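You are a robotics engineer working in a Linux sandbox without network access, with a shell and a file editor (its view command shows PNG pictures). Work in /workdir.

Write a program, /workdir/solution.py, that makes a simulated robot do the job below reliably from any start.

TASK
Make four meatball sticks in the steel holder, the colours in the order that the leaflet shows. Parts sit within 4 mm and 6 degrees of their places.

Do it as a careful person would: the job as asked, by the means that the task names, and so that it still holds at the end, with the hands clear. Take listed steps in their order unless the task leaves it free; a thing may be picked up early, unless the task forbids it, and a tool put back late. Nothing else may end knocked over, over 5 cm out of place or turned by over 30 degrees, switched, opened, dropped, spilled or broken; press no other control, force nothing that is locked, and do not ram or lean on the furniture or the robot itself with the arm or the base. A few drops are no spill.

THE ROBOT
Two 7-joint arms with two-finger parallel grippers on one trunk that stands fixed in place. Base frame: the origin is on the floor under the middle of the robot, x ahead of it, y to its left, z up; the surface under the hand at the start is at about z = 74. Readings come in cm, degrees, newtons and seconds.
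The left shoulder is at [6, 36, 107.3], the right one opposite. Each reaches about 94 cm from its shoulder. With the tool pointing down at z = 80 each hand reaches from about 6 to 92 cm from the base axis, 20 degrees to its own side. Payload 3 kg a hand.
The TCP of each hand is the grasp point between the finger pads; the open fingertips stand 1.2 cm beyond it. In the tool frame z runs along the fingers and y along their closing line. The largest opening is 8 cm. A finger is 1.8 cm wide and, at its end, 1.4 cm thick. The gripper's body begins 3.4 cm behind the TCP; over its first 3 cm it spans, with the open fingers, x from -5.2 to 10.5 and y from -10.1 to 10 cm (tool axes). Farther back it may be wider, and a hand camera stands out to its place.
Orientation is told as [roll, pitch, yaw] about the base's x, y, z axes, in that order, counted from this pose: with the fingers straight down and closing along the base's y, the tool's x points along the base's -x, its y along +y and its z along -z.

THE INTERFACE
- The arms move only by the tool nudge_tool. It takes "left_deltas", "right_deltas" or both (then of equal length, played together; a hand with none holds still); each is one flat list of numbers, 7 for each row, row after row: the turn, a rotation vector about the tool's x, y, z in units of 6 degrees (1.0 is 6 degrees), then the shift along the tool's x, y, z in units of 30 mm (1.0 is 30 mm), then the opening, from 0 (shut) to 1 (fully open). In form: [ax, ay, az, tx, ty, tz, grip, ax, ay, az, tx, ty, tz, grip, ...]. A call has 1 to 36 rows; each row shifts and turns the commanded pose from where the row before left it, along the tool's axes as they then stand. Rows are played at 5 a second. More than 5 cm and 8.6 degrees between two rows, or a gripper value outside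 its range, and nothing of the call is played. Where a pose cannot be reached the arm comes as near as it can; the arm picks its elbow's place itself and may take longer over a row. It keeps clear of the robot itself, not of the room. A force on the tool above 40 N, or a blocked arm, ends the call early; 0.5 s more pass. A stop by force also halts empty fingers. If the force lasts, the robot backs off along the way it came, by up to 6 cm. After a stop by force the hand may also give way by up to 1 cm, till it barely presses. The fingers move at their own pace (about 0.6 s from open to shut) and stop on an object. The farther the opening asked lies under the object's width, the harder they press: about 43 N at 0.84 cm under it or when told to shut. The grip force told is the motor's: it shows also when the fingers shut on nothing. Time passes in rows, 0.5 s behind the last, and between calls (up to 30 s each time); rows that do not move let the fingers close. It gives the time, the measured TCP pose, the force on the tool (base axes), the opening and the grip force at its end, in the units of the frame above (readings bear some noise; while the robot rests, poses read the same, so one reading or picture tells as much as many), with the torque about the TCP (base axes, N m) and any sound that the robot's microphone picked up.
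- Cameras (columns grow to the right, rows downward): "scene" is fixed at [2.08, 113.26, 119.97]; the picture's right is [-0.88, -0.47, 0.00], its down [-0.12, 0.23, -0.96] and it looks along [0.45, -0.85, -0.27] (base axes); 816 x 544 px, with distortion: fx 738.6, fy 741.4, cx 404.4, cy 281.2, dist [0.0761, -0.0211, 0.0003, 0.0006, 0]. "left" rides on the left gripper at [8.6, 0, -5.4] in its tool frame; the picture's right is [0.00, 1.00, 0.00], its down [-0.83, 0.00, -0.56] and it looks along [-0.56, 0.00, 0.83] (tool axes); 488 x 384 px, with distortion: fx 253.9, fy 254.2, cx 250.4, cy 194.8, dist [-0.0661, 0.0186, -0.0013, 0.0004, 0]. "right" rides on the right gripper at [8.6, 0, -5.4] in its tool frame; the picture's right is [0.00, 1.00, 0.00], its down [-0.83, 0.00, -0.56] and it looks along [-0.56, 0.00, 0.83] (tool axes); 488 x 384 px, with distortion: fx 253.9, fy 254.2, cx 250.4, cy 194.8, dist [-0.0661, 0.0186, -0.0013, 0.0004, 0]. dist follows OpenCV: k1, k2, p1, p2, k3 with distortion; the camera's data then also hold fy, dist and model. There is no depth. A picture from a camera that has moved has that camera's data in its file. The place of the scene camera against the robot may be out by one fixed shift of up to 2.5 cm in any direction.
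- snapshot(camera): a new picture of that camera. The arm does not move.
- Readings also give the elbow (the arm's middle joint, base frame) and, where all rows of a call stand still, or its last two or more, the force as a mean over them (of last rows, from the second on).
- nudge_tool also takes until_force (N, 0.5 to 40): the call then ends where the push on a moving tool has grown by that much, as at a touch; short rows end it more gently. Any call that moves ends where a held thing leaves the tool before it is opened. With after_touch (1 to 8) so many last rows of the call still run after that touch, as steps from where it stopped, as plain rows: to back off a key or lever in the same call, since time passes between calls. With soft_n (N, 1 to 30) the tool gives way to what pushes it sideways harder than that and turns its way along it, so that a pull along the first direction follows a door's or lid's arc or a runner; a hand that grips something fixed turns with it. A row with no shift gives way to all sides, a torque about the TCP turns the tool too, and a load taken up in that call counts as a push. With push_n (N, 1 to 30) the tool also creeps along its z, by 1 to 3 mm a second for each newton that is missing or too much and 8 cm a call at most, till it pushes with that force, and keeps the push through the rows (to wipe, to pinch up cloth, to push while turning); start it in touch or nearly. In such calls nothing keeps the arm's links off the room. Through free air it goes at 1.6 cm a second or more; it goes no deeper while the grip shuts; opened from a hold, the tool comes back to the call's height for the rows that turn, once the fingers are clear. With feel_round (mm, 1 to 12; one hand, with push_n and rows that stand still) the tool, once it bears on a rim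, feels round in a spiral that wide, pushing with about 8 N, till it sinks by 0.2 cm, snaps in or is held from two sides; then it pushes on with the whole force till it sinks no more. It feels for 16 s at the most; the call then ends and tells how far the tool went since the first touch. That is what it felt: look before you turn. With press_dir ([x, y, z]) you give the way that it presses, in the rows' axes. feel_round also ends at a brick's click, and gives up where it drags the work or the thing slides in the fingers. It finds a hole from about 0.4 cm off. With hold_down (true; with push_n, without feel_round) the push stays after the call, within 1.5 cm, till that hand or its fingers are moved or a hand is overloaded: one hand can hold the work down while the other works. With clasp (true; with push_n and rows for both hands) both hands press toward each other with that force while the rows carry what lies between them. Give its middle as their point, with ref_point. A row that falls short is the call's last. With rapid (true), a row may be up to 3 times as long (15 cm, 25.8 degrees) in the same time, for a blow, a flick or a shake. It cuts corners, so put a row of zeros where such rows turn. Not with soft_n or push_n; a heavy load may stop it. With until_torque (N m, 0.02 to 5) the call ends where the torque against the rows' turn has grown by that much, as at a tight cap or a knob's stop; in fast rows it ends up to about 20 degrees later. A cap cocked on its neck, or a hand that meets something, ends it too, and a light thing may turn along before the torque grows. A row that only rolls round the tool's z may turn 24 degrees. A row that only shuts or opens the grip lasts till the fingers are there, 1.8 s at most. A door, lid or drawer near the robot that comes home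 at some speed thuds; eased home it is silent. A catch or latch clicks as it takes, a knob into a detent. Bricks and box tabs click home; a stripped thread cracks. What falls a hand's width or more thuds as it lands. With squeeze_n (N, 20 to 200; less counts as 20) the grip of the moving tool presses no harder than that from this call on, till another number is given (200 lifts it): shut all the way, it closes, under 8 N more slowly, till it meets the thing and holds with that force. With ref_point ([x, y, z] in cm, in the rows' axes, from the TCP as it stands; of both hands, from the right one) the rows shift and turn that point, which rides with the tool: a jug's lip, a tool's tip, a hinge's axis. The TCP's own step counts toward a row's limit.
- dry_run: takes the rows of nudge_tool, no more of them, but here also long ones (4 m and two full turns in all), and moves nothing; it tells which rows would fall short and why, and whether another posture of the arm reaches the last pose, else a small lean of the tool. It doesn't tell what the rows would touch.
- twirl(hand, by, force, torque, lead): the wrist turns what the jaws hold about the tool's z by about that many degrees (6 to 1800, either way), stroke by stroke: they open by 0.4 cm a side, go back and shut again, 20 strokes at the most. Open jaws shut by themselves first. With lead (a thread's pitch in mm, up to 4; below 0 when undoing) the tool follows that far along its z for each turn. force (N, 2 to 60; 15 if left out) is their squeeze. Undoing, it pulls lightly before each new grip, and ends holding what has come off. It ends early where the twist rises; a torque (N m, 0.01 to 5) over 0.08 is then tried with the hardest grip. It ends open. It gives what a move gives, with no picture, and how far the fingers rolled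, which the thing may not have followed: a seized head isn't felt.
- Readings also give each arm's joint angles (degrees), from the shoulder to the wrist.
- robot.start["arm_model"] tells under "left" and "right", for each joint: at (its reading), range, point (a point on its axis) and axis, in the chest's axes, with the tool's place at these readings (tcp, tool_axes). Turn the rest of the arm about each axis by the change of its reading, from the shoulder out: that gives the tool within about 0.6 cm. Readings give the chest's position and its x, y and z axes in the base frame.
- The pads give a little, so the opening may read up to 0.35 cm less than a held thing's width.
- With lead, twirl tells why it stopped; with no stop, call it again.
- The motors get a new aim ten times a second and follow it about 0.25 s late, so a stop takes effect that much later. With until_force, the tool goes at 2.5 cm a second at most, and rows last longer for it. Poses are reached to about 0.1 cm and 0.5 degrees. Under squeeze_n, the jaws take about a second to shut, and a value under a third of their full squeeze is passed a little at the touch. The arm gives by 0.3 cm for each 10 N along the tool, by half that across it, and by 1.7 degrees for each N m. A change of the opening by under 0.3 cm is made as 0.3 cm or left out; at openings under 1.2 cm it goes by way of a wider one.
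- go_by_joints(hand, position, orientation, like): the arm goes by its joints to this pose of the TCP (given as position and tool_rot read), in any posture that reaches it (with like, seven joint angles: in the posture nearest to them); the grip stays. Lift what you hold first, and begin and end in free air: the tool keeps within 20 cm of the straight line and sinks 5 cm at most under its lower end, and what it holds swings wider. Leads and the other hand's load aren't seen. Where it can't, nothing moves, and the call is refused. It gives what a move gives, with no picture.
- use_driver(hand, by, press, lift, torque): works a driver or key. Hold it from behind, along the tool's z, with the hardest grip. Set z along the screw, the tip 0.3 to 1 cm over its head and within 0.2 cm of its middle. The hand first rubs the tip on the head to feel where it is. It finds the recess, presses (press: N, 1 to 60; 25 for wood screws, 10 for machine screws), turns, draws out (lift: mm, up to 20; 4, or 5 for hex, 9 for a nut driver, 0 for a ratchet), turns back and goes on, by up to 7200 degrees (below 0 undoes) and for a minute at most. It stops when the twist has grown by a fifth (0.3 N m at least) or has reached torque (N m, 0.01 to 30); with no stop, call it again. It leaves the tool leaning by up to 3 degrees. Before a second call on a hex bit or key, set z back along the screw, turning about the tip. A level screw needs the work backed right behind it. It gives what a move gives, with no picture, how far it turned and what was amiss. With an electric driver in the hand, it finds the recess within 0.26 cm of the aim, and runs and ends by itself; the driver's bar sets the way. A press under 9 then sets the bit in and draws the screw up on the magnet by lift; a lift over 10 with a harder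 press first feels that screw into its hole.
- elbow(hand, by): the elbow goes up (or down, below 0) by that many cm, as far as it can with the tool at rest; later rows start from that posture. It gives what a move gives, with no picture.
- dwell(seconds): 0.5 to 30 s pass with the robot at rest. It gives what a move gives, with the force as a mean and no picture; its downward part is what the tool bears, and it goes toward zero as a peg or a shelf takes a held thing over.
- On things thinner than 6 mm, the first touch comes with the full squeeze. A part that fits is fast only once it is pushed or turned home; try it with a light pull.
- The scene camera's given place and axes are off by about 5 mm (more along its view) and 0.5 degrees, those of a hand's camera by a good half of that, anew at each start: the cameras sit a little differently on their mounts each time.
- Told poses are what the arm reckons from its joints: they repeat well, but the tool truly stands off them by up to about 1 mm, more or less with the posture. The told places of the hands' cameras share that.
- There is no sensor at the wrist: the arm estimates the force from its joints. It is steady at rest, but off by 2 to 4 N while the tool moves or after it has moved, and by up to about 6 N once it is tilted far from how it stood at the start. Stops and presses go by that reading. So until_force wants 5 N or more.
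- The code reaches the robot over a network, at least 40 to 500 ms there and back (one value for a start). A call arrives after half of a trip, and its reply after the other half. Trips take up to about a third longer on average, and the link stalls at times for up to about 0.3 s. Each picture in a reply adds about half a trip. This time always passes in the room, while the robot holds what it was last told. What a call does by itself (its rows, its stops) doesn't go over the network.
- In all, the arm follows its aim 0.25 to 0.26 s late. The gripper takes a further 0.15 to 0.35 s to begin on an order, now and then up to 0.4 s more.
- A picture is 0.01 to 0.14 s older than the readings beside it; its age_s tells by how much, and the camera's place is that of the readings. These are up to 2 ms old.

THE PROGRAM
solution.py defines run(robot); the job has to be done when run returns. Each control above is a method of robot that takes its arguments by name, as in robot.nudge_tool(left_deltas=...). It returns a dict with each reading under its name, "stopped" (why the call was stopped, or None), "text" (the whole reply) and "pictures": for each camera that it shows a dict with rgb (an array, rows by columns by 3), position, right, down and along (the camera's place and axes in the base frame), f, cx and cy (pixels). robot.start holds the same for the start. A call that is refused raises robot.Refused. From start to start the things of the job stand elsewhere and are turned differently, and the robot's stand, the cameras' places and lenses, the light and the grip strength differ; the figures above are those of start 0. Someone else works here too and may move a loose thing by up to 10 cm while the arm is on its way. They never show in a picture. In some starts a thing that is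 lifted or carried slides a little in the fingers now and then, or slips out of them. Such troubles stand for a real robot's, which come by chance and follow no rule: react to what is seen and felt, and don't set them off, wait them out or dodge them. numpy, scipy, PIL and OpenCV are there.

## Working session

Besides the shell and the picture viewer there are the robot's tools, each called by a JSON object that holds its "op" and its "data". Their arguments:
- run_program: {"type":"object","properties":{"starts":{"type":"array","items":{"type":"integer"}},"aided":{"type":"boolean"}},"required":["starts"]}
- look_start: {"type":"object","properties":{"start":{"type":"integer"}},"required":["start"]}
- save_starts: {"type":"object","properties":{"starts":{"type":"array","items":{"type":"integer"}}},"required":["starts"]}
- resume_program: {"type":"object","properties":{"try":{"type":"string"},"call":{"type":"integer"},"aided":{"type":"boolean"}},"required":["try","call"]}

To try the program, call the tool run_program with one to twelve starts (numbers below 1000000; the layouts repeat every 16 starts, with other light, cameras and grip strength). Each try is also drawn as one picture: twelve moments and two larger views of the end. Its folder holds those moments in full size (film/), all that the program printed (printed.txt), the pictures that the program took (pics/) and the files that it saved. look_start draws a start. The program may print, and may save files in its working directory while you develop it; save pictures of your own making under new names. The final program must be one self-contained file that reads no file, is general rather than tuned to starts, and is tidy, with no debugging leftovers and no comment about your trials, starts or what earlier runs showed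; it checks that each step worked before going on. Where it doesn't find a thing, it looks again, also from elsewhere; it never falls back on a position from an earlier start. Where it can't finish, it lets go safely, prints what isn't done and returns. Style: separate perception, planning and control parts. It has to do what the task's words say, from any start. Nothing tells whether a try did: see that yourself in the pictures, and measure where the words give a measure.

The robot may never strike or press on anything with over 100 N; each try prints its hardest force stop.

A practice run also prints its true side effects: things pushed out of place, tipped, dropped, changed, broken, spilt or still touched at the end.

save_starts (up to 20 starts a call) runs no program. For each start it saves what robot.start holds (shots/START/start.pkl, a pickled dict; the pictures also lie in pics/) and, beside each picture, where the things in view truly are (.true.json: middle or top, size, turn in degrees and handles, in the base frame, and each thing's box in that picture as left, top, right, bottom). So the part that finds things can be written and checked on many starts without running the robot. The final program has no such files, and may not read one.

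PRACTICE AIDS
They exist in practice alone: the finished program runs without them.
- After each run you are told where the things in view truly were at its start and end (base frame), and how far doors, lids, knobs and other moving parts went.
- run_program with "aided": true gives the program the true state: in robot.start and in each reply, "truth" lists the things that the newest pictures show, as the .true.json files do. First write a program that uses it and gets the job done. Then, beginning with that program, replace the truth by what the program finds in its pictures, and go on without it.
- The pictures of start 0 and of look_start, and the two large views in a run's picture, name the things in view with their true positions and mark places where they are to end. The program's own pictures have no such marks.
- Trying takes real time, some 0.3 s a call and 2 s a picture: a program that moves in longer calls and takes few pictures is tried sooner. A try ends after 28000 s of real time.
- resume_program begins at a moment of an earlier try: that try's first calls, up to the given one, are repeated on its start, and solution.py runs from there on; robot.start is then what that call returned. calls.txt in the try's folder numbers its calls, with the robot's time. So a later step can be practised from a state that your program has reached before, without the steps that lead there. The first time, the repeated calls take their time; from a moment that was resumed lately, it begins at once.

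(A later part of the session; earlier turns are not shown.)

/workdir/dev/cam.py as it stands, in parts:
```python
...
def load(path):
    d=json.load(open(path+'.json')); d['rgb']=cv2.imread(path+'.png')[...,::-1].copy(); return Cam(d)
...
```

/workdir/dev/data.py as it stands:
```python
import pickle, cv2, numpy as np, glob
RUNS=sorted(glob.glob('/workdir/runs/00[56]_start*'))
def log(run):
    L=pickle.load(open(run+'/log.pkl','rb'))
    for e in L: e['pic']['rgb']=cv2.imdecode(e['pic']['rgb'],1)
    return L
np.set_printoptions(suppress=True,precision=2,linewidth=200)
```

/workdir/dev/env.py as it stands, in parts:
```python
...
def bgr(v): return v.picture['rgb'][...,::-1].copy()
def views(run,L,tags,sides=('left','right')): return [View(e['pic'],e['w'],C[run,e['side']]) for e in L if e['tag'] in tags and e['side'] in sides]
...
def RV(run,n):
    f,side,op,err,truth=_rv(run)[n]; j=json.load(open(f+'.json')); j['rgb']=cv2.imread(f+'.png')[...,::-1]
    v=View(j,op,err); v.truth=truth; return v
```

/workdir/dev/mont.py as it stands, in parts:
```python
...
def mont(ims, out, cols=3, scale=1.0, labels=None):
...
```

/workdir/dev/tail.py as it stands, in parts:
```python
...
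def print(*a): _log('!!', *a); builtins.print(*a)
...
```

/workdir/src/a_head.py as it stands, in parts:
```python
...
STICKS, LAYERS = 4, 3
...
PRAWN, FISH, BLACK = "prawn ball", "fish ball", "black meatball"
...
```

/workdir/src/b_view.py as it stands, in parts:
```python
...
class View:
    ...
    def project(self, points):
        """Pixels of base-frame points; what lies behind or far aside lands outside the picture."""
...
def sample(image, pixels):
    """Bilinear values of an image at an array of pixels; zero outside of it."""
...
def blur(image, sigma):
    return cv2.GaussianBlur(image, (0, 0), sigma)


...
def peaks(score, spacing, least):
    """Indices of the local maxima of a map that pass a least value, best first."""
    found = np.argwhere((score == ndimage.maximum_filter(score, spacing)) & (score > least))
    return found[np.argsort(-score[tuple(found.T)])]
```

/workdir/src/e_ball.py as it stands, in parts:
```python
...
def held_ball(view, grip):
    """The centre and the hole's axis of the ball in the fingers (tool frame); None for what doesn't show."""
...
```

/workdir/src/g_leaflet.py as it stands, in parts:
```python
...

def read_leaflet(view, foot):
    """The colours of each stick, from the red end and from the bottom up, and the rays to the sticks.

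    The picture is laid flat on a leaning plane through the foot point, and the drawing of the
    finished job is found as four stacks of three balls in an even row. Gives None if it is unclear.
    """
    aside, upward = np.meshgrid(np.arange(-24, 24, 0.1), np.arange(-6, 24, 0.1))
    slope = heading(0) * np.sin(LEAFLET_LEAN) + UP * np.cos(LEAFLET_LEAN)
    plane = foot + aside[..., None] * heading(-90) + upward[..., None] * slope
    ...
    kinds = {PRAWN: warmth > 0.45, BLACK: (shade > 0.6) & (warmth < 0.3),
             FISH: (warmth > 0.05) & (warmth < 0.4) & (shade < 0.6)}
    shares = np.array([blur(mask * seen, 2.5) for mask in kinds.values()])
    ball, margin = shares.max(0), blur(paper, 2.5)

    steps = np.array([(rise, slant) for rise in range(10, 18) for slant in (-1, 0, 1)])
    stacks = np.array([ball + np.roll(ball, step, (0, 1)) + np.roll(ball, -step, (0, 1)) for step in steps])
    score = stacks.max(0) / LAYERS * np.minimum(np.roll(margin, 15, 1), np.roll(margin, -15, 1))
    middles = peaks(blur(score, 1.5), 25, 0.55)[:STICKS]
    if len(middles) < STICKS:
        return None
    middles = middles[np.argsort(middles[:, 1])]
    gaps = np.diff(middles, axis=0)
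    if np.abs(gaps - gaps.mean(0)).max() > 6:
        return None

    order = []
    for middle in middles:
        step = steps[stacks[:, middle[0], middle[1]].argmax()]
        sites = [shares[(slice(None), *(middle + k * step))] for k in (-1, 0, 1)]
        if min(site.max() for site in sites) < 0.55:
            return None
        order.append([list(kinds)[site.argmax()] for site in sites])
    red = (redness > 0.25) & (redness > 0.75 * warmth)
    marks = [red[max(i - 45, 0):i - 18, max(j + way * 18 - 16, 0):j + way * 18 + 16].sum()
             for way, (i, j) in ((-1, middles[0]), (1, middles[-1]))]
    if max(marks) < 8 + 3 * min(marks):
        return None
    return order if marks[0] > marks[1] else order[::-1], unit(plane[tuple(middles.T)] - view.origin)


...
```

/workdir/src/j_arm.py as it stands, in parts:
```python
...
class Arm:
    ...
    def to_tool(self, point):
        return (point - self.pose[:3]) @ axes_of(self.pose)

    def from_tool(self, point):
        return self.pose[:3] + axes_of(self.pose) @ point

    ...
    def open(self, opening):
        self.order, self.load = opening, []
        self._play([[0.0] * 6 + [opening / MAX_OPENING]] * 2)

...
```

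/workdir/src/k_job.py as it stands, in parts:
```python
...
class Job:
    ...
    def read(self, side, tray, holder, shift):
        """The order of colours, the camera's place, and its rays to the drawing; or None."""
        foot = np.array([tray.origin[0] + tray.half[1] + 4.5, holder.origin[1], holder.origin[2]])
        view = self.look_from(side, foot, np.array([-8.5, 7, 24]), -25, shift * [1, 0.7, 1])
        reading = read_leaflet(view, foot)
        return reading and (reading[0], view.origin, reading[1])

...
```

```bash
cd /workdir; cat src/k_job.py; cat dev/tail.py dev/env.py
```

```text
# ======================================================================================
# The job
# ======================================================================================

OTHER_PLACES = np.array([[0, 0, 0], [-4, 5, 1], [-2, -5, 3], [-7, 0, -1], [1, 9, 0]], float)
SIGN = {"left": 1, "right": -1}


class Unfinished(Exception):
    """The job cannot be taken further."""


class Job:
    def __init__(self, robot):
        self.robot = robot
        self.arms = {side: Arm(robot, side) for side in SHOULDER}
        self.arm = None             # the one at work; the other is parked
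        self.scene = self.order = None
        self.holders = {}           # the holder as each hand's camera places it
        self.searches = 0

    # ---- getting about ---------------------------------------------------------------

    def use(self, side):
        if self.arm is not self.arms[side]:
            self.park()
            self.arm = self.arms[side]
        return self.arm

    def park(self):
        if self.arm is not None:
            self.travel(PARK[self.arm.side])
            self.arm = None

    def travel(self, goal, opening=None, spare=()):
        """Take the working hand to a pose by a way that is clear and in reach."""
        arm = self.arm
        boxes = hand_boxes(max(arm.width, opening or 0), arm.load)
        ways = routes(self.scene, arm.side, arm.pose, goal, boxes, spare) if self.scene else [[goal]]
        way = next((way for way in ways[:4] if arm.can_go(way)), None)
        if way is None:
            if self.scene:
                self.scene.mishaps.append(shifted(goal, -HOVER * UP))
            raise Setback(f"the {arm.side} hand has no way to {goal[:3].round()}")
        arm.move(*way, opening=opening)

    def look_from(self, side, origin, offset, pitch, shift):
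        """A picture from a place given for the left hand, or from its mirror image for the right."""
        self.use(side)
        pose = make_pose(origin + (offset + shift) * [1, SIGN[side], 1], 0, pitch)
        self.travel(within_reach(side, pose), MAX_OPENING)
        return self.arm.look()

    def sides(self):
        return sorted(self.arms, key=lambda side: self.arms[side] is not self.arm)

    # ---- finding things --------------------------------------------------------------

    def seek(self, what, find):
        """Look for something, from another place each time, until it is found."""
        for shift in OTHER_PLACES:
            try:
                found = find(shift)
            except Setback as setback:
                print(setback)
                continue
            if found is not None:
                return found
        raise Unfinished(f"{what} was not found")

    def overview(self, side, middle, shift):
        spots = [([-15.5, 24, 30], 25), ([1.5, 27, 26], 10), ([5, 34, 22], -10), ([-11.5, 4, 28], 20)]
        return [self.look_from(side, middle, np.array(offset), pitch, shift) for offset, pitch in spots]

    def get_bearings(self):
        """Calibrate the cameras, find the tray, the holder and the parts, and read the leaflet."""
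        pictures = self.robot.start["pictures"]
        views = [View(pictures["scene"])] + [View(pictures[side], arm.width) for side, arm in self.arms.items()]
        for arm in self.arms.values():
            arm.move(PARK[arm.side])
        rough = find_tray(views, TABLE_Z)
        middle = np.r_[rough.origin[:2] if rough else [65, 0], TABLE_Z]
        views = []

        def tray_and_holder(shift):
            for side in self.sides():
                fresh = self.overview(side, middle, shift)
                error, miss = calibrate_mount(fresh)
                if miss > 0.04:
                    return None
                self.arm.mount_error = error
                for view in fresh:
                    view.remount(error)
                views.extend(fresh)
            tray = find_tray(views, TABLE_Z)
            holder = tray and find_holder(views, tray, TABLE_Z)
            return holder and (tray, holder)

        tray, holder = self.seek("the holder", tray_and_holder)
        close_views, readings = [], []
        for side in self.sides():
            def sockets(shift):
                pair = [self.look_from(side, holder.origin, np.array([3, y, 22]), 5, shift) for y in (7, -2)]
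                close_views.extend(pair)
                return fit_holder(pair, holder)

            self.holders[side] = self.seek("the sockets", sockets)
            readings.append(self.seek("the leaflet's drawing", lambda shift: self.read(side, tray, holder, shift)))
        holder = Frame(np.mean([h.origin for h in self.holders.values()], axis=0),
                       np.mean([h.yaw for h in self.holders.values()]), PLATE_HALF)
        self.order = readings[0][0]
        if readings[1][0] != self.order:
            raise Unfinished("the leaflet reads differently in two pictures")
        self.scene = Scene(tray, holder, locate_leaflet([r[1:] for r in readings], holder.origin[2]))
        self.scene.sticks = standing_sticks(close_views, tray, self.scene.table_z)
        self.scene.stands = [stick.foot for stick in self.scene.sticks]
        for view in views + close_views:
            self.scene.note_balls(view)

    def read(self, side, tray, holder, shift):
        """The order of colours, the camera's place, and its rays to the drawing; or None."""
        foot = np.array([tray.origin[0] + tray.half[1] + 4.5, holder.origin[1], holder.origin[2]])
        view = self.look_from(side, foot, np.array([-8.5, 7, 24]), -25, shift * [1, 0.7, 1])
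        reading = read_leaflet(view, foot)
        return reading and (reading[0], view.origin, reading[1])

    def search(self, enough):
        """Look the table over anew, from other places than last time, until enough is known."""
        scene = self.scene
        self.searches += 1
        shift = OTHER_PLACES[self.searches % len(OTHER_PLACES)]
        for side in self.sides():
            for view in self.overview(side, np.r_[scene.tray.origin[:2], scene.table_z], shift):
                scene.note_balls(view)
            if enough():
                return

    # ---- sticks ----------------------------------------------------------------------

    def measure_stick(self, stick, point, pose, **options):
        """A standing stick, fitted to two pictures taken beside a point of it; None if it isn't there."""
        views = []
        for look in sorted(stereo_poses(point, pose), key=lambda p: np.linalg.norm(p[:3] - self.arm.pose[:3])):
            if views:
                self.arm.move(look)
            else:
                self.travel(look, None if len(self.arm.load) else STICK_OPENING)
            views.append(self.arm.look())
        fitted, shown = fit_stick(views, stick, **options)
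        return (fitted if shown.min() > 0.4 else None), views[-1]

    def seat_stick(self, index):
        scene = self.scene
        plan = plan_stick(scene, index, self.arm and self.arm.side)
        if plan is None:
            raise Setback("no stick is known that a hand can take")
        arm = self.use(plan.side)
        stick, _ = self.measure_stick(plan.part, plan.part.at(STICK_GRIP), plan.pick)
        if stick is None:
            scene.sticks.remove(plan.part)
            raise Setback("a stick is not where it was")
        pick = pose_holding(stick.at(STICK_GRIP), np.zeros(3), plan.pick[5], plan.pick[4])
        arm.settle(shifted(pick, 3.2 * UP))
        self.grasp(pick, 2 * STICK_RADIUS)
        scene.sticks.remove(plan.part)
        foot = arm.to_tool(stick.foot) * [1, 0, 1]
        grip = arm.to_tool(stick.at(STICK_GRIP)) * [1, 0, 1]
        arm.load = spheres(foot, grip, 0.3, 2.0)
        arm.move(shifted(arm.pose, 2.5 * stick.axis), shifted(arm.pose, 2.5 * stick.axis + 3.3 * UP))
        self.insert_stick(index, grip, foot, plan.place[5])

    def grasp(self, pick, width):
        """Come down to a pose and shut the fingers on a part of this width."""
        arm, above, opening = self.arm, self.arm.pose, self.arm.order
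        if arm.feel_way(pick, force=8.0):
            arm.shut()
            if max(width - 0.65, 0.15) < arm.width < width + 0.15:
                return
            arm.open(opening)
        self.scene.mishaps.append(pick)
        arm.move(shifted(above, 2 * UP))
        raise Setback("the fingers did not get hold of a part")

    def insert_stick(self, index, grip, foot, yaw):
        """Put the held stick into a socket, down to the bottom; grip and foot are in the tool's frame."""
        arm, scene, holder = self.arm, self.scene, self.holders[self.arm.side]
        mouth, bottom = socket_place(holder, index, SOCKET_TOP), socket_place(holder, index, BORE_BOTTOM)

        def with_foot_at(point):
            return pose_holding(point, foot, yaw, np.degrees(np.arctan2(grip[0] - foot[0], foot[2] - grip[2])))

        self.travel(with_foot_at(mouth + 1.0 * UP))
        for aside in (0, 0, 0.3, -0.3, 0.6, -0.6):
            for _ in range(3):
                seen = held_foot(arm.look(), grip, foot)
                if seen is None:
                    break
                foot, change = seen, np.linalg.norm(seen - foot)
                arm.settle(with_foot_at(mouth + 0.8 * UP + aside * heading(yaw)))
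                if change < 0.25:
                    break
            arm.feel_way(shifted(arm.pose, -4.6 * UP), force=6.0, step=0.3)
            arm.check_load()
            height = arm.from_tool(foot)[2] - mouth[2]
            if height < -2.0:
                break
            if height > -0.1:
                foot = foot + unit(foot - grip) * height
            arm.move(with_foot_at(mouth + 1.0 * UP))
        else:
            raise Setback("a stick did not go into its socket")
        arm.open(STICK_OPENING)
        arm.move(shifted(arm.pose, 5 * UP))
        upright = Stick(bottom, bottom + STICK_LENGTH * UP)
        stick, view = self.measure_stick(upright, upright.tip, arm.pose, foot_doubt=0.15)
        if stick is None:
            raise Setback("a stick does not stand in its socket")
        stations = np.arange(STICK_LENGTH - 2.5, STICK_LENGTH + 4.5, 0.04)
        raised = stations[bamboo_end(view, stick.at(stations), stick.axis)[0]] - STICK_LENGTH
        if raised > 0.6:
            scene.sticks.append(Stick(stick.at(raised), stick.at(raised + STICK_LENGTH)))
            raise Setback("a stick is not home in its socket")
        scene.seated[index] = stick

    # ---- balls -----------------------------------------------------------------------

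    def missing(self, colour):
        """How many more balls of a colour are needed than are known."""
        needed = sum(wanted[len(stack):].count(colour) for wanted, stack in zip(self.order, self.scene.stacks))
        return needed - sum(ball.colour == colour and ball.trust > 1.2 for ball in self.scene.balls)

    def add_ball(self, index):
        """Thread the next ball on a stick, or else do what has to come first: find, turn or pass one."""
        scene = self.scene
        colour = self.order[index][len(scene.stacks[index])]
        plan = plan_ball(scene, self.order, index, self.arm and self.arm.side)
        if plan is None:
            self.search(lambda: self.missing(colour) <= 0)
            return
        ball = plan.part
        axis = self.examine(plan)
        if ball.colour != colour:
            return
        if axis is None or tilt_of(axis) > UPRIGHT:
            self.stand_up(plan, axis)
            return
        grip, held_axis = self.take_ball(plan, UP)
        if plan.place is None:
            self.set_ball_down(colour, grip, held_axis)
        else:
            self.thread_ball(index, colour, grip, held_axis, plan.place)

    def examine(self, plan):
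        """Look at a ball from over its planned grip; gives its hole's axis if that shows."""
        arm, ball = self.use(plan.side), plan.part
        self.travel(shifted(plan.pick, HOVER * UP), BALL_OPENING)
        view = arm.look()
        if ball not in self.scene.note_balls(view):
            self.scene.mishaps.append(plan.pick)
            raise Setback(f"a {ball.colour} is not where it was")
        return hole_axis(view, ball.centre)

    def take_ball(self, plan, axis):
        """Lift the ball just examined; gives its centre and axis in the tool's frame."""
        arm, scene, ball = self.arm, self.scene, plan.part
        pitch, yaw = plan.pick[4:]
        pick = pose_holding(ball.centre, BALL_GRIP, yaw, pitch)
        if not ranked_poses(scene, arm.side, ball.centre, BALL_GRIP, [yaw], [pitch], BALL_OPENING, [ball]):
            raise Setback(f"there is no room to take a {ball.colour} as planned")
        arm.settle(shifted(pick, 2.6 * UP))
        self.grasp(pick, 2 * BALL_RADIUS)
        scene.balls.remove(ball)
        grip = arm.to_tool(ball.centre) * [1, 0, 1]
        arm.load = [np.r_[grip, BALL_HALF]]
        arm.move(shifted(arm.pose, HOVER * UP))
        return grip, axis @ axes_of(arm.pose)

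    def stand_up(self, plan, axis):
        """Find the hole of a lying ball by looking round it, then turn the ball and set it down."""
        scene, ball, yaws = self.scene, plan.part, [plan.pick[5]]
        looks = ranked_poses(scene, plan.side, ball.centre, BALL_GRIP, YAWS, (0, -10), BALL_OPENING, [ball])
        for _, pose in looks:
            if axis is None and all(abs((pose[5] - yaw + 180) % 360 - 180) > 55 for yaw in yaws):
                yaws.append(pose[5])
                axis = self.examine(Plan(0, ball, plan.side, pose))
        turn = plan if axis is None else plan_turn(scene, ball, axis) or plan
        seen = self.examine(turn)
        axis = axis if seen is None else seen
        self.set_ball_down(ball.colour, *self.take_ball(turn, UP if axis is None else axis))

    def set_ball_down(self, colour, grip, held_axis):
        arm = self.arm
        pose = plan_set_down(self.scene, arm.side, grip, held_axis)
        if pose is None:
            raise Setback("there is no free place for a ball")
        self.travel(shifted(pose, HOVER * UP))
        arm.settle(shifted(pose, 1.5 * UP))
        arm.feel_way(shifted(pose, -0.05 * UP), force=5.0, step=0.3)
        self.scene.balls.append(Ball(np.r_[arm.from_tool(grip)[:2], self.scene.table_z + BALL_HALF], colour))
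        arm.open(BALL_OPENING)
        arm.move(shifted(arm.pose, HOVER * UP))

    def thread_ball(self, index, colour, grip, held_axis, place):
        arm, scene, holder = self.arm, self.scene, self.holders[self.arm.side]
        layer, bottom = len(scene.stacks[index]), socket_place(holder, index, BORE_BOTTOM)
        upright = Stick(bottom, bottom + STICK_LENGTH * UP)
        bare = layer_height(layer) - BALL_HALF - BORE_BOTTOM + 0.8
        for _ in range(4):
            stick, view = self.measure_stick(upright, upright.tip, place, span=(bare, 13.2), foot_doubt=0.15)
            centre, axis = held_ball(view, grip)
            if stick is None or centre is None:
                place = shifted(place, 0) + [0, 0, 0, 0, 0, -15 * np.sign(place[5] - 1)]
                continue
            scene.seated[index], grip = stick, centre
            if axis is None or tilt_left(axis, place[4]) > UPRIGHT:
                self.set_ball_down(colour, grip, held_axis if axis is None else axis)
                return
            over = pose_holding(stick.tip + (BALL_HALF + 0.6) * UP, grip, place[5], place[4])
            arm.settle(shifted(over, 0.8 * UP))
            entered = shifted(over, -2.4 * UP)
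            centred = pose_holding(np.r_[bottom[:2], stick.tip[2] - 0.6], grip, place[5], place[4])
            through = arm.feel_way(entered, lowest_pose(scene, centred), force=7.0)
            arm.check_load()
            if through or arm.pose[2] < entered[2] - 1.0:
                break
            arm.move(shifted(arm.pose, (over[2] + 1.0 - arm.pose[2]) * UP))
        else:
            self.set_ball_down(colour, grip, held_axis)
            raise Setback(f"a {colour} did not go onto its stick")
        arm.open(4.0)
        arm.move(shifted(arm.pose, 6.5 * UP))
        if not self.stack_reaches(index, layer):
            raise Setback(f"a {colour} is not on its stick")
        scene.stacks[index].append(colour)

    def stack_reaches(self, index, layer):
        """Whether a stick bears a ball in this layer, as seen from one place or another."""
        place = socket_place(self.holders[self.arm.side], index, layer_height(layer))
        for shift in OTHER_PLACES[:3]:
            self.travel(make_pose(np.r_[place[:2] + [-7, 0], self.scene.table_z + 20] + shift, 0, -10))
            if ball_shown_at(self.arm.look(), place):
                return True
        return False

    # ---- the whole -------------------------------------------------------------------

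    def persist(self, step, index, done):
        """Repeat a step until it is done, within reason."""
        for _ in range(12):
            try:
                step(index)
            except Setback as setback:
                print(setback)
                self.let_go()
            if done():
                return

    def let_go(self):
        """Put down whatever the working hand holds."""
        arm = self.arm
        if arm is not None and arm.holding:
            raise Unfinished("holding")

    def do(self):
        self.get_bearings()
        scene = self.scene
        for index in range(STICKS):
            self.persist(self.seat_stick, index, lambda: index in scene.seated)
        for layer in range(LAYERS):
            ready = [index for index in scene.seated if len(scene.stacks[index]) == layer]
            for index in sorted(ready, reverse=self.arm is self.arms["right"]):
                self.persist(self.add_ball, index, lambda: len(scene.stacks[index]) > layer)
        self.park()


def run(robot):
    job = Job(robot)
    try:
        job.do()
    except (Unfinished, Setback) as reason:
        print(f"Not done: {reason}.")


# ---- DEV ----
import builtins, pickle, time as _time, traceback
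np.set_printoptions(suppress=True, precision=2, linewidth=220)
_OUT = open('out.txt', 'w'); _S = dict(t=0, n=0, truth=None, d=0, pic=0)
def _log(*a): builtins.print(*a, file=_OUT, flush=True)
def print(*a): _log('!!', *a); builtins.print(*a)
def _short(x):
    if isinstance(x, View): return 'V%d' % getattr(x, 'n', -1)
    if isinstance(x, (list, tuple)): return '(' + ', '.join(_short(i) for i in x) + ')'
    if isinstance(x, Plan): return 'Plan(%.0f %s %s pick %s place %s)' % (x.cost, _short(x.part), x.side, x.pick, None if x.place is None else x.place[4:])
    if isinstance(x, Ball): return '%s@%s' % (x.colour[:5], x.centre)
    if isinstance(x, Stick): return 'S%s>%s' % (x.foot, x.tip)
    if isinstance(x, (Job, Arm, Scene)): return ''
    if isinstance(x, float): return '%.2f' % x
    return str(x)
def _trace(owner, name, args=True):
    f = globals()[name] if owner is None else getattr(owner, name)
    def g(*a, **k):
        if owner is Job: _log('  ' * _S['d'] + '>', name, _short(a[1:]) if args else '', 't=%.0f' % _S['t'])
        _S['d'] += 1
        try: r = f(*a, **k)
        finally: _S['d'] -= 1
        if r is not None or owner is None: _log('  ' * _S['d'] + '=', name, _short(a) if args and owner is None else '', '->', _short(r))
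        return r
    globals().__setitem__(name, g) if owner is None else setattr(owner, name, g)
for _n in 'seat_stick add_ball examine stand_up set_ball_down thread_ball insert_stick stack_reaches search grasp let_go straighten erect_stick inspect take_stick lay_stick_down'.split():
    if hasattr(Job, _n): _trace(Job, _n)
for _n in 'plan_stick plan_ball plan_turn plan_set_down calibrate_mount fit_holder locate_leaflet standing_sticks lying_sticks'.split():
    if _n in globals(): _trace(None, _n, False)
for _n in 'held_foot held_ball ball_shown_at'.split(): _trace(None, _n)
_trace(Job, 'measure_stick', False); _trace(Job, 'take_ball', False)
_look = Arm.look
def _look2(s):
    v = _look(s); v.n = _S['n']; _VIEWS[v.n] = (s.side, v.opening, s.mount_error, _S['truth'])
    near = [(t['name'].split()[1], t['centre'], t['tilt']) for t in _S['truth'] or [] if np.linalg.norm((t['centre'] - v.tcp)[:2]) < 5]
    _log('  ' * _S['d'] + '  look V%d' % v.n, v.tcp, near); return v
Arm.look = _look2; _VIEWS = {}
class _Robot:
    def __init__(s, r): s.r = r; s.start = r.start; s.Refused = r.Refused
    def __getattr__(s, name):
        def call(**k):
            r = getattr(s.r, name)(**k); _S['n'] += 1; _S['t'] = r.get('time', _S['t']); _S['truth'] = r.get('truth', _S['truth'])
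            heard = [l for l in r['text'].split('\n') if 'heard' in l or 'short' in l]
            if name == 'nudge_tool':
                sd = 'left' if 'left_deltas' in k else 'right'
                _log('  ' * _S['d'] + '  #%d' % _S['n'], sd[0], len(k[sd + '_deltas']) // 7, 'F' if 'until_force' in k else '', r[sd + '_position'], r[sd + '_tool_rot'], 'w', r[sd + '_width'], r[sd + '_wrist_force'], (r['stopped'] or '')[:110], *heard)
            elif heard: _log('  ' * _S['d'] + '  #%d' % _S['n'], name, *heard)
            return r
        return call
_run = run
def run(robot):
    t0 = _time.time()
    try: _run(_Robot(robot))
    except Exception: _log(traceback.format_exc()); raise
    finally:
        pickle.dump(_VIEWS, open('views.pkl', 'wb')); _log('real', _time.time() - t0, 'cpu', _time.process_time())
import sys,time,glob; sys.path.insert(0,'/workdir/dev')
from data import *; from mont import mont
for f in sorted(glob.glob('/workdir/src/*.py')): exec(compile(open(f).read(),f,'exec'))
C=pickle.load(open('/workdir/v/calib.pkl','rb'))
def bgr(v): return v.picture['rgb'][...,::-1].copy()
def views(run,L,tags,sides=('left','right')): return [View(e['pic'],e['w'],C[run,e['side']]) for e in L if e['tag'] in tags and e['side'] in sides]
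import json,os
import functools
@functools.lru_cache(None)
def _rv(run):
    run=sorted(glob.glob('/workdir/runs/%s*'%run))[0]; V=pickle.load(open(run+'/views.pkl','rb'))
    F=sorted((f for f in glob.glob(run+'/pics/*.png') if not os.path.basename(f).startswith('000_')),key=lambda f:int(os.path.basename(f).split('_')[0]))
    return {n:(f[:-4],*V[n]) for n,f in zip(sorted(V),F)}
def RV(run,n):
    f,side,op,err,truth=_rv(run)[n]; j=json.load(open(f+'.json')); j['rgb']=cv2.imread(f+'.png')[...,::-1]
    v=View(j,op,err); v.truth=truth; return v
```

```bash
cd /workdir; cat dev/f7.py; sed -n 1,80p runs/008_start0/out.txt | cut -c1-200; ls runs; cat dev/data.py dev/mont.py
```

```text
exec(open('/workdir/dev/env.py').read())
H=pickle.load(open('/workdir/v/holders.pkl','rb')); ims=[]
for run in RUNS:
    L=log(run); h=H[run,'left'][0]; tray=Frame(*H[run,'tray']); t0=time.time()
    r=[read_leaflet(v,h+[22.7,0,0]) for v in views(run,L,['leaflet'])]
    print(run[-7:],[o and ' '.join(''.join(c[0] for c in s) for s in o) for o in r],round(time.time()-t0,1))
    T=np.array([t['centre'] for t in L[0]['truth']+[x for e in L for x in e['truth']] if 'stick' in t['name']])
    for sd in('left','right'):
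        S=standing_sticks(views(run,L,['holder'],[sd]),tray,74); out=[]
        for s in S:
            f,sh=fit_stick(views(run,L,['sticks'],[sd]),s); t=T[np.linalg.norm(T-s.at(7),axis=1).argmin()]
            out.append('%s %s %.1f e%.2f'%((s.at(7)-t)[:2].round(1),(f.at(7)-t)[:2],angle_between(f.axis,UP),stick_end(views(run,L,['sticks'],[sd])[1],f,14,1,2)[0]))
        print('  ',len(S),*out)
  #1 l 9  [42.01, 44.89, 103.98] [-0.1, -0.1, 0.0] w 8.0 [-0.1, -0.9, -0.1] 
  #2 r 9  [41.97, -45.12, 103.98] [0.2, -0.1, 0.1] w 8.0 [0.8, 1.0, -1.8] 
  #4 l 9  [53.77, 23.73, 103.85] [0.5, 25.1, 0.3] w 8.0 [-0.9, 0.7, -0.5] 
  look V5 [ 53.8   23.68 103.83] [('black', [52.6, 26.3, 75.2], 0)]
  #7 l 6  [70.79, 26.75, 100.09] [-0.4, 10.0, -0.2] w 8.0 [0.2, -0.1, -1.3] 
  look V8 [70.79 26.73 99.98] [('prawn', [67.2, 27.8, 76.1], 0)]
  #10 l 3  [74.24, 33.69, 96.03] [0.1, -9.7, 0.0] w 8.0 [-0.2, -0.9, 1.3] 
  look V11 [74.24 33.69 95.98] [('fish', [71.9, 37.0, 75.2], 0)]
  #13 l 12  [57.64, 3.93, 101.9] [0.2, 19.5, 0.0] w 8.0 [-0.4, 0.9, -0.2] 
  look V14 [ 57.65   3.88 101.88] []
= calibrate_mount  -> ([ 0.06  0.1  -0.09 -0.01  0.    0.01], 0.00)
  #16 l 15  [41.98, 44.93, 103.87] [-0.2, 0.1, 0.2] w 8.0 [-1.4, -0.8, 1.0] 
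  #18 r 8  [53.74, -24.17, 103.95] [-0.5, 25.0, -0.2] w 8.0 [1.8, 0.0, -0.5] 
  look V19 [ 53.72 -24.2  104.01] []
  #21 r 6  [70.77, -27.28, 100.01] [0.3, 10.2, -0.1] w 8.0 [0.9, 1.4, -0.7] 
  look V22 [ 70.75 -27.33 100.11] [('fish', [74.0, -23.7, 76.1], 0)]
  #24 r 3  [74.3, -34.16, 95.95] [-0.1, -10.1, 0.1] w 8.0 [1.4, 0.2, -1.3] 
  look V25 [ 74.24 -34.22  95.97] []
  #27 r 12  [57.75, -4.41, 102.12] [0.0, 19.8, -0.1] w 8.0 [1.4, 1.0, -0.4] 
  look V28 [ 57.75  -4.52 102.17] []
= calibrate_mount  -> ([ 0.03  0.14 -0.09 -0.01 -0.01 -0.3 ], 0.00)
  #30 r 5  [68.72, -6.47, 95.97] [0.3, 5.4, 0.2] w 8.0 [-0.4, 1.4, 0.6] 
  look V31 [68.67 -6.55 96.02] []
  #33 r 3  [68.76, 2.42, 95.98] [-0.2, 5.0, 0.0] w 8.0 [0.7, 1.1, -0.5] 
  look V34 [68.72  2.38 96.  ] []
= fit_holder  -> Frame(origin=array([65.65,  0.08, 74.03]), yaw=np.float64(90.1084991332924), half=array([13.,  3.]))
  #36 r 5  [77.68, -6.37, 97.95] [0.0, -25.2, 0.1] w 8.0 [-0.4, 0.9, -1.1] 
  look V37 [77.65 -6.5  97.99] [('stick', [76.5, -2.7, 81.9], 3), ('stick', [76.4, -9.2, 81.9], 3)]
  #39 r 2  [73.79, -9.9, 99.01] [-0.1, -24.9, -0.1] w 8.0 [-0.2, 0.3, 0.1] 
  look V40 [73.74 -9.98 99.04] [('stick', [76.4, -9.2, 81.9], 3)]
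  #42 r 3  [75.78, -3.24, 101.01] [0.0, -25.0, -0.1] w 8.0 [1.1, 0.7, -1.0] 
  look V43 [ 75.71  -3.33 101.05] [('stick', [76.5, -2.7, 81.9], 3)]
  #45 r 3  [70.77, -6.32, 97.06] [-0.1, -24.9, -0.2] w 8.0 [-0.2, 0.9, -0.5] 
  look V46 [70.73 -6.41 97.12] []
  #48 r 4  [78.74, -12.82, 97.98] [0.2, -25.2, 0.3] w 8.0 [-0.9, 0.6, -1.4] 
  look V49 [ 78.68 -12.87  98.  ] [('stick', [76.4, -9.2, 81.9], 3)]
  #51 r 17  [41.93, -44.91, 103.97] [0.1, 0.0, -0.3] w 8.0 [0.7, 2.0, -1.0] 
  #53 l 16  [68.67, 7.51, 95.99] [0.0, 5.2, 0.1] w 8.0 [-1.2, 0.0, 0.6] 
  look V54 [68.71  7.43 96.02] []
  #56 l 4  [68.76, -1.43, 95.97] [0.0, 5.1, 0.1] w 8.0 [-2.1, 0.5, 1.6] 
  look V57 [68.79 -1.48 95.94] []
= fit_holder  -> Frame(origin=array([65.65, -0.02, 74.05]), yaw=np.float64(89.96170416165072), half=array([13.,  3.]))
  #59 l 5  [77.79, 7.41, 98.09] [-0.1, -25.2, -0.3] w 8.0 [-1.5, -1.6, 0.3] 
  look V60 [77.79  7.42 98.05] [('stick', [76.9, 9.3, 81.9], 3), ('stick', [76.9, 3.3, 81.9], 3)]
= locate_leaflet  -> Frame(origin=array([86.74, -1.51, 74.04]), yaw=np.float64(94.1522873052379), half=array([21.,  0.]))
= standing_sticks  -> (S[76.52 -8.9  74.94]>[76.09 -9.53 88.92], S[76.51 -3.04 74.94]>[76.26 -2.41 88.92], S[76.59  8.92 74.94]>[76.96  9.51 88.92], S[76.58  2.95 74.94]>[77.06  3.54 88.92])
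> seat_stick (0) t=53
  = plan_stick  -> Plan(2 S[76.59  8.92 74.94]>[76.96  9.51 88.92] left pick [76.92  9.45 87.42  0.    0.    0.  ] place [0. 0.])
  > measure_stick  t=53
      #62 l 4  [76.92, 6.19, 92.44] [-0.1, -0.1, -0.1] w 2.61 [0.6, -0.6, 0.8] 
      look V63 [76.93  6.21 92.38] [('stick', [76.9, 9.3, 81.9], 3), ('stick', [76.9, 3.3, 81.9], 3)]
      #64 l 3  [76.84, 12.6, 92.44] [0.0, -0.1, 0.0] w 2.61 [0.2, -0.1, 0.3] 
      look V65 [76.85 12.59 92.31] [('stick', [76.9, 9.3, 81.9], 3)]
  = measure_stick  -> (S[76.66  9.   74.93]>[77.11  9.62 88.91], V65)
    #66 l 2  [77.17, 9.63, 90.58] [0.3, 0.0, 0.0] w 2.61 [-1.2, -0.6, 0.9] 
    #67 l 1  [76.98, 9.52, 90.53] [-0.4, 0.3, 0.0] w 2.61 [-0.7, -0.2, -0.4] 
    #68 l 1  [77.08, 9.59, 90.64] [0.3, 0.0, 0.0] w 2.61 [0.2, 0.6, 0.0] 
  > grasp ([77.06  9.55 87.41  0.    0.    0.  ], 0.40) t=62
      #69 l 8 F [77.14, 9.49, 87.51] [-0.2, -0.2, 0.0] w 2.61 [-0.7, 0.7, 0.9] 
      #70 l 1  [77.15, 9.47, 87.53] [-0.4, 0.1, 0.0] w 0.35 [-1.4, -1.7, 1.1] 
    #71 l 3  [77.23, 9.64, 93.33] [-0.2, -0.1, 0.1] w 0.32 [-1.0, 0.3, -0.6] 
  > insert_stick (0, [0.09 0.   0.12], [ 0.47 -0.   12.6 ], 0.00) t=68
      #73 l 6  [65.64, 9.63, 92.92] [0.1, -1.8, 0.1] w 0.32 [0.0, -0.2, -0.2] 
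      look V74 [65.65  9.66 92.85] [('stick', [65.6, 9.7, 87.2], 0)]
    = held_foot (V74, [0.09 0.   0.12], [ 0.47 -0.   12.6 ]) -> [ 0.49 -0.02 12.6 ]
      #75 l 1  [65.78, 9.75, 92.74] [0.0, -1.8, 0.2] w 0.32 [0.4, -0.4, -0.1] 
      #76 l 16 F [65.79, 9.76, 88.92] [0.0, -1.8, 0.2] w 0.32 [0.1, 0.2, 0.7] stopped in row 15 (left hand): the force on the tool changed by as much as was asked; the commanded pose now l
      #77 l 2  [65.79, 9.76, 88.92] [0.0, -1.8, 0.2] w 2.64 [0.0, 0.3, 0.6] 
      #78 l 2  [65.73, 9.8, 93.9] [0.0, -1.8, 0.2] w 2.64 [-1.0, -0.2, -2.3] 
    > measure_stick  t=77
        #80 l 2  [65.49, 12.9, 95.35] [-0.1, -1.8, 0.2] w 2.64 [-0.2, -1.4, -0.2] 
        look V81 [65.52 12.88 95.33] [('stick', [65.9, 9.6, 83.3], 3)]
        #82 l 3  [65.47, 6.55, 95.32] [0.1, -1.8, 0.2] w 2.64 [-0.1, 1.5, 1.3] 
        look V83 [65.49  6.52 95.28] [('stick', [65.9, 9.6, 83.3], 3)]
    = measure_stick  -> (S[65.63  9.75 76.35]>[66.28  9.46 90.33], V83)
> seat_stick (1) t=79
  = plan_stick  -> Plan(6 S[76.58  2.95 74.94]>[77.06  3.54 88.92] left pick [ 77.01   3.47  87.42   0.   -10.     0.  ] place [-10.   0.])
  > measure_stick  t=79
      #85 l 4  [76.19, 6.68, 92.42] [-0.1, -9.9, -0.2] w 2.64 [-1.6, 0.9, 0.2] 
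      look V86 [76.18  6.63 92.39] [('stick', [76.9, 3.3, 81.9], 3)]
002_start14
003_start0
004_start0
005_start1
005_start9
006_start10
006_start14
006_start15
006_start29
006_start5
006_start6
007_start0
008_start0
import pickle, cv2, numpy as np, glob
RUNS=sorted(glob.glob('/workdir/runs/00[56]_start*'))
def log(run):
    L=pickle.load(open(run+'/log.pkl','rb'))
    for e in L: e['pic']['rgb']=cv2.imdecode(e['pic']['rgb'],1)
    return L
np.set_printoptions(suppress=True,precision=2,linewidth=200)
import sys, cv2, numpy as np
def mont(ims, out, cols=3, scale=1.0, labels=None):
    ims=[cv2.imread(i) if isinstance(i,str) else i for i in ims]
    ims=[cv2.resize(i,None,fx=scale,fy=scale,interpolation=cv2.INTER_CUBIC if scale>1 else cv2.INTER_AREA) for i in ims]
    h=max(i.shape[0] for i in ims); w=max(i.shape[1] for i in ims)
    rows=(len(ims)+cols-1)//cols
    W=np.zeros((rows*h,cols*w,3),np.uint8)
    for k,i in enumerate(ims):
        i=i.copy()
        if i.ndim==2: i=cv2.cvtColor(i,cv2.COLOR_GRAY2BGR)
        if labels: cv2.putText(i,str(labels[k]),(3,14),cv2.FONT_HERSHEY_SIMPLEX,0.45,(0,255,255),1)
        W[k//cols*h:k//cols*h+i.shape[0],k%cols*w:k%cols*w+i.shape[1]]=i
    cv2.imwrite(out,W)
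if __name__=='__main__':
    mont(sys.argv[4:],sys.argv[1],int(sys.argv[2]),float(sys.argv[3]),[a.split('/')[-1] for a in sys.argv[4:]])
```

```bash
cd /workdir; cat > dev/g1.py <<'E'
exec(open('/workdir/dev/env.py').read())
import inspect
src=open('/workdir/src/g_leaflet.py').read()
src=src.replace("    if len(middles) < STICKS:","    D.update(locals())\n    if len(middles) < STICKS:").replace("    if max(marks) < 8","    D.update(locals())\n    if max(marks) < 8")
D={}; exec(src)
ims=[]
for n in (37,40,43,46,49,60):
    v=RV('008',n); D.clear(); r=read_leaflet(v,np.array([86.2,0,74.]))
    print(n,r and r[0],D['middles'].tolist(),D.get('marks'), [round(float(blur(D['score'],1.5)[tuple(m)]),2) for m in D['middles']])
    if n in (37,43,49):
        im=sample(v.rgb,D['pixels'])[::-1,:,::-1].astype(np.uint8); k=np.dstack([D['kinds'][c]*255 for c in (BLACK,FISH,PRAWN)])[::-1].astype(np.uint8)
        ims+=[im,k,(np.clip(D['score'],0,1)[::-1]*255).astype(np.uint8)]
mont(ims,'v/a.png',3,1.0)
E
python dev/g1.py
```

```text
37 None [[141, 285], [147, 188], [48, 367], [144, 253]] None [0.89, 0.88, 0.88, 0.88]
40 None [[56, 331], [83, 332], [141, 286], [146, 188]] None [0.94, 0.91, 0.88, 0.88]
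43 None [[37, 385], [142, 284], [147, 188], [144, 252]] None [0.89, 0.88, 0.88, 0.87]
46 None [[52, 246], [46, 350], [80, 241], [86, 357]] None [0.95, 0.93, 0.92, 0.91]
49 [['black meatball', 'fish ball', 'prawn ball'], ['fish ball', 'prawn ball', 'black meatball'], ['prawn ball', 'black meatball', 'fish ball'], ['black meatball', 'prawn ball', 'fish ball']] [[146, 188], [145, 221], [144, 254], [142, 286]] [np.int64(32), np.int64(0)] [0.89, 0.87, 0.89, 0.89]
60 [['black meatball', 'fish ball', 'prawn ball'], ['fish ball', 'prawn ball', 'black meatball'], ['prawn ball', 'black meatball', 'fish ball'], ['black meatball', 'prawn ball', 'fish ball']] [[146, 188], [144, 220], [143, 251], [141, 282]] [np.int64(29), np.int64(0)] [0.88, 0.85, 0.87, 0.87]
```

View /workdir/v/a.png

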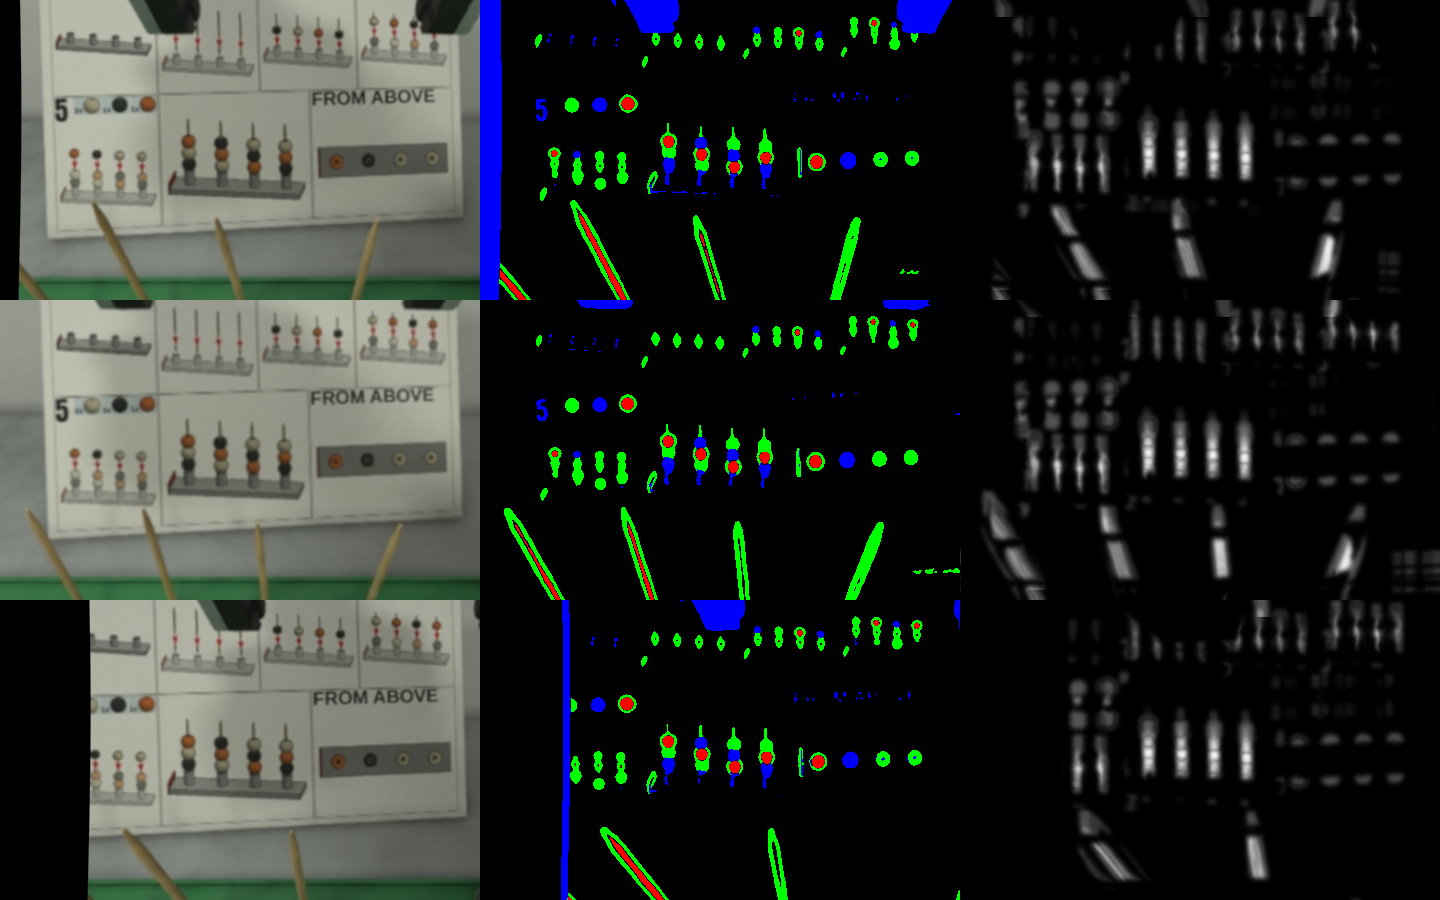

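```bash
cd /workdir; python - <<'E'
import re
p='src/g_leaflet.py'; s=open(p).read()
old=s[s.index("    middles = peaks(blur(score, 1.5)"):s.index("    order = []")]
new='''    middles = even_row(blur(score, 1.5))
    if middles is None:
        return None

'''
s=s.replace(old,new)
s=s.replace('''def read_leaflet(view, foot):''','''def even_row(score):
    """The best four peaks of a map that stand side by side at even gaps, from left to right; or None."""
    rows = []
    for row in itertools.combinations(sorted(map(tuple, peaks(score, 25, 0.55)[:16]), key=lambda p: p[1]), STICKS):
        gaps = np.diff(row, axis=0)
        if np.abs(gaps - gaps.mean(0)).max() < 5 and np.abs(gaps[:, 0]).max() < 10 and 26 < gaps[:, 1].mean() < 42:
            rows.append(np.array(row))
    return max(rows, key=lambda row: score[tuple(row.T)].sum(), default=None)


def read_leaflet(view, foot):''')
open(p,'w').write(s)
E
cat > dev/g1.py <<'E'
exec(open('/workdir/dev/env.py').read())
f=lambda r: r and ' '.join(''.join(c[0] for c in s) for s in r[0])
print([f(read_leaflet(RV('008',n),np.array([86.2,0,74.]))) for n in (37,40,43,46,49,60)])
H=pickle.load(open('/workdir/v/holders.pkl','rb'))
for run in RUNS:
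    L=log(run); h=H[run,'left'][0]
    print(run[-7:],[f(read_leaflet(v,h+[20.5,0,0])) for v in views(run,L,['leaflet'])])
E
python dev/g1.py; grep -n "held_ball\|left the tool" runs/008_start0/out.txt | cut -c1-170
```

```text
['bfp fpb pbf bpf', 'bfp fpb pbf bpf', 'bfp fpb pbf bpf', 'bfp fpb pbf bpf', 'bfp fpb pbf bpf', 'bfp fpb pbf bpf']
_start1 ['bfp fpb pbf bpf', 'bfp fpb pbf bpf', 'bfp fpb pbf bpf', 'bfp fpb pbf bpf']
_start9 ['bfp fpb pbf bpf', 'bfp fpb pbf bpf', 'bfp fpb pbf bpf', 'bfp fpb pbf bpf']
start10 ['bfp fpb pbf bpf', 'bfp fpb pbf bpf', 'bfp fpb pbf bpf', 'bfp fpb pbf bpf']
start14 ['bfp fpb pbf bpf', 'bfp fpb pbf bpf', 'bfp fpb pbf bpf', 'bfp fpb pbf bpf']
start15 ['bfp fpb pbf bpf', 'bfp fpb pbf bpf', 'bfp fpb pbf bpf', 'bfp fpb pbf bpf']
start29 ['bfp fpb pbf bpf', 'bfp fpb pbf bpf', 'bfp fpb pbf bpf', 'bfp fpb pbf bpf']
_start5 ['bfp fpb pbf bpf', 'bfp fpb pbf bpf', 'bfp fpb pbf bpf', 'bfp fpb pbf bpf']
_start6 ['bfp fpb pbf bpf', 'bfp fpb pbf bpf', 'bfp fpb pbf bpf', 'bfp fpb pbf bpf']
188:    = held_ball (V170, [-0.02 -0.    0.52]) -> ([-0.08 -0.02  0.6 ], [-0.15 -0.01 -0.99])
221:    = held_ball (V192, [-0.03 -0.    0.54]) -> ([-0.17 -0.01  0.61], None)
251:    = held_ball (V212, [-0.02 -0.    0.54]) -> ([-0.11 -0.01  0.62], None)
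280:    = held_ball (V231, [-0.01  0.    0.41]) -> ([-0.12 -0.01  0.52], None)
312:    = held_ball (V253, [ 0.   -0.    0.51]) -> ([-0.09 -0.01  0.6 ], None)
343:    = held_ball (V274, [0.04 0.   0.52]) -> ([-0.06 -0.01  0.62], None)
375:    = held_ball (V296, [ 0.05 -0.    0.54]) -> ([-0.06 -0.    0.64], None)
406:    = held_ball (V317, [-0.07 -0.    0.57]) -> ([-0.17 -0.01  0.66], None)
438:    = held_ball (V339, [ 0.05 -0.    0.57]) -> ([-0.04 -0.01  0.67], [-0.07 -0.03 -1.  ])
472:    = held_ball (V362, [ 0.01 -0.    0.58]) -> ([ 0.05 -0.06  0.55], [-0.09  0.02 -1.  ])
507:    = held_ball (V387, [-0.01 -0.    0.53]) -> ([-0.11 -0.    0.57], [-0.15  0.   -0.99])
537:    = held_ball (V406, [-0.04  0.    0.47]) -> ([ 0.09 -0.08  0.35], [-0.08  0.04 -1.  ])
570:    = held_ball (V428, [-0.    0.    0.51]) -> ([-0.14 -0.01  0.61], None)
599:    = held_ball (V447, [ 0.02 -0.    0.51]) -> ([-0.11 -0.02  0.58], None)
630:    = held_ball (V468, [ 0.03 -0.    0.5 ]) -> ([-0.12 -0.01  0.61], None)
660:    = held_ball (V488, [-0.05  0.    0.47]) -> ([-0.17 -0.01  0.59], None)
685:        #505 l 9  [55.86, 0.02, 89.61] [0.1, -0.1, 0.2] w 2.17 [-0.7, 0.3, -2.1] stopped in row 5 (left hand): the held thing left the tool; the commanded pose is now
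```

```bash
cd /workdir; cat > dev/g2.py <<'E'
exec(open('/workdir/dev/env.py').read())
ims=[];lab=[]
for n in (170,192,212,231,253,274,339,362,387,406,428,447):
    v=RV('008',n); c,a=held_ball(v,np.array([0,0,.52])); p=v.project(v.from_tool(c)).round().astype(int)
    im=bgr(v)[p[1]-55:p[1]+55,p[0]-55:p[0]+55].astype(np.float32); im=np.clip(im*220/np.percentile(im[30:80,30:80],99),0,255).astype(np.uint8)
    t=min(v.truth,key=lambda t:np.linalg.norm(t['centre']-v.from_tool(c)))
    print(n,c,v.to_tool(t['centre']),t['tilt'],t['name'])
    ims.append(im);lab.append(n)
mont(ims,'v/a.png',4,3.0,lab)
E
python dev/g2.py
```

```text
170 [-0.08 -0.02  0.6 ] [-0.07  0.07  0.6 ] 1 pierced black meatball
192 [-0.15 -0.01  0.59] [-0.14  0.02  0.6 ] 0 pierced prawn ball
212 [-0.1  -0.    0.61] [-0.02  0.09  0.58] 0 pierced prawn ball
231 [-0.12 -0.01  0.53] [-0.03  0.07  0.47] 1 pierced prawn ball
253 [-0.09 -0.01  0.6 ] [-0.08  0.07  0.6 ] 1 pierced prawn ball
274 [-0.08 -0.01  0.63] [-0.    0.05  0.57] 1 pierced prawn ball
339 [-0.06 -0.01  0.67] [0.05 0.02 0.63] 0 pierced prawn ball
362 [ 0.01 -0.03  0.58] [-0.05  0.02  0.58] 1 pierced fish ball
387 [-0.11 -0.    0.57] [0.02 0.05 0.5 ] 0 pierced black meatball
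406 [ 0.11 -0.09  0.33] [-0.16  0.01  0.5 ] 0 pierced fish ball
428 [-0.14 -0.01  0.62] [0.02 0.07 0.54] 1 pierced prawn ball
447 [-0.12 -0.02  0.59] [-0.03  0.01  0.54] 0 pierced prawn ball
```

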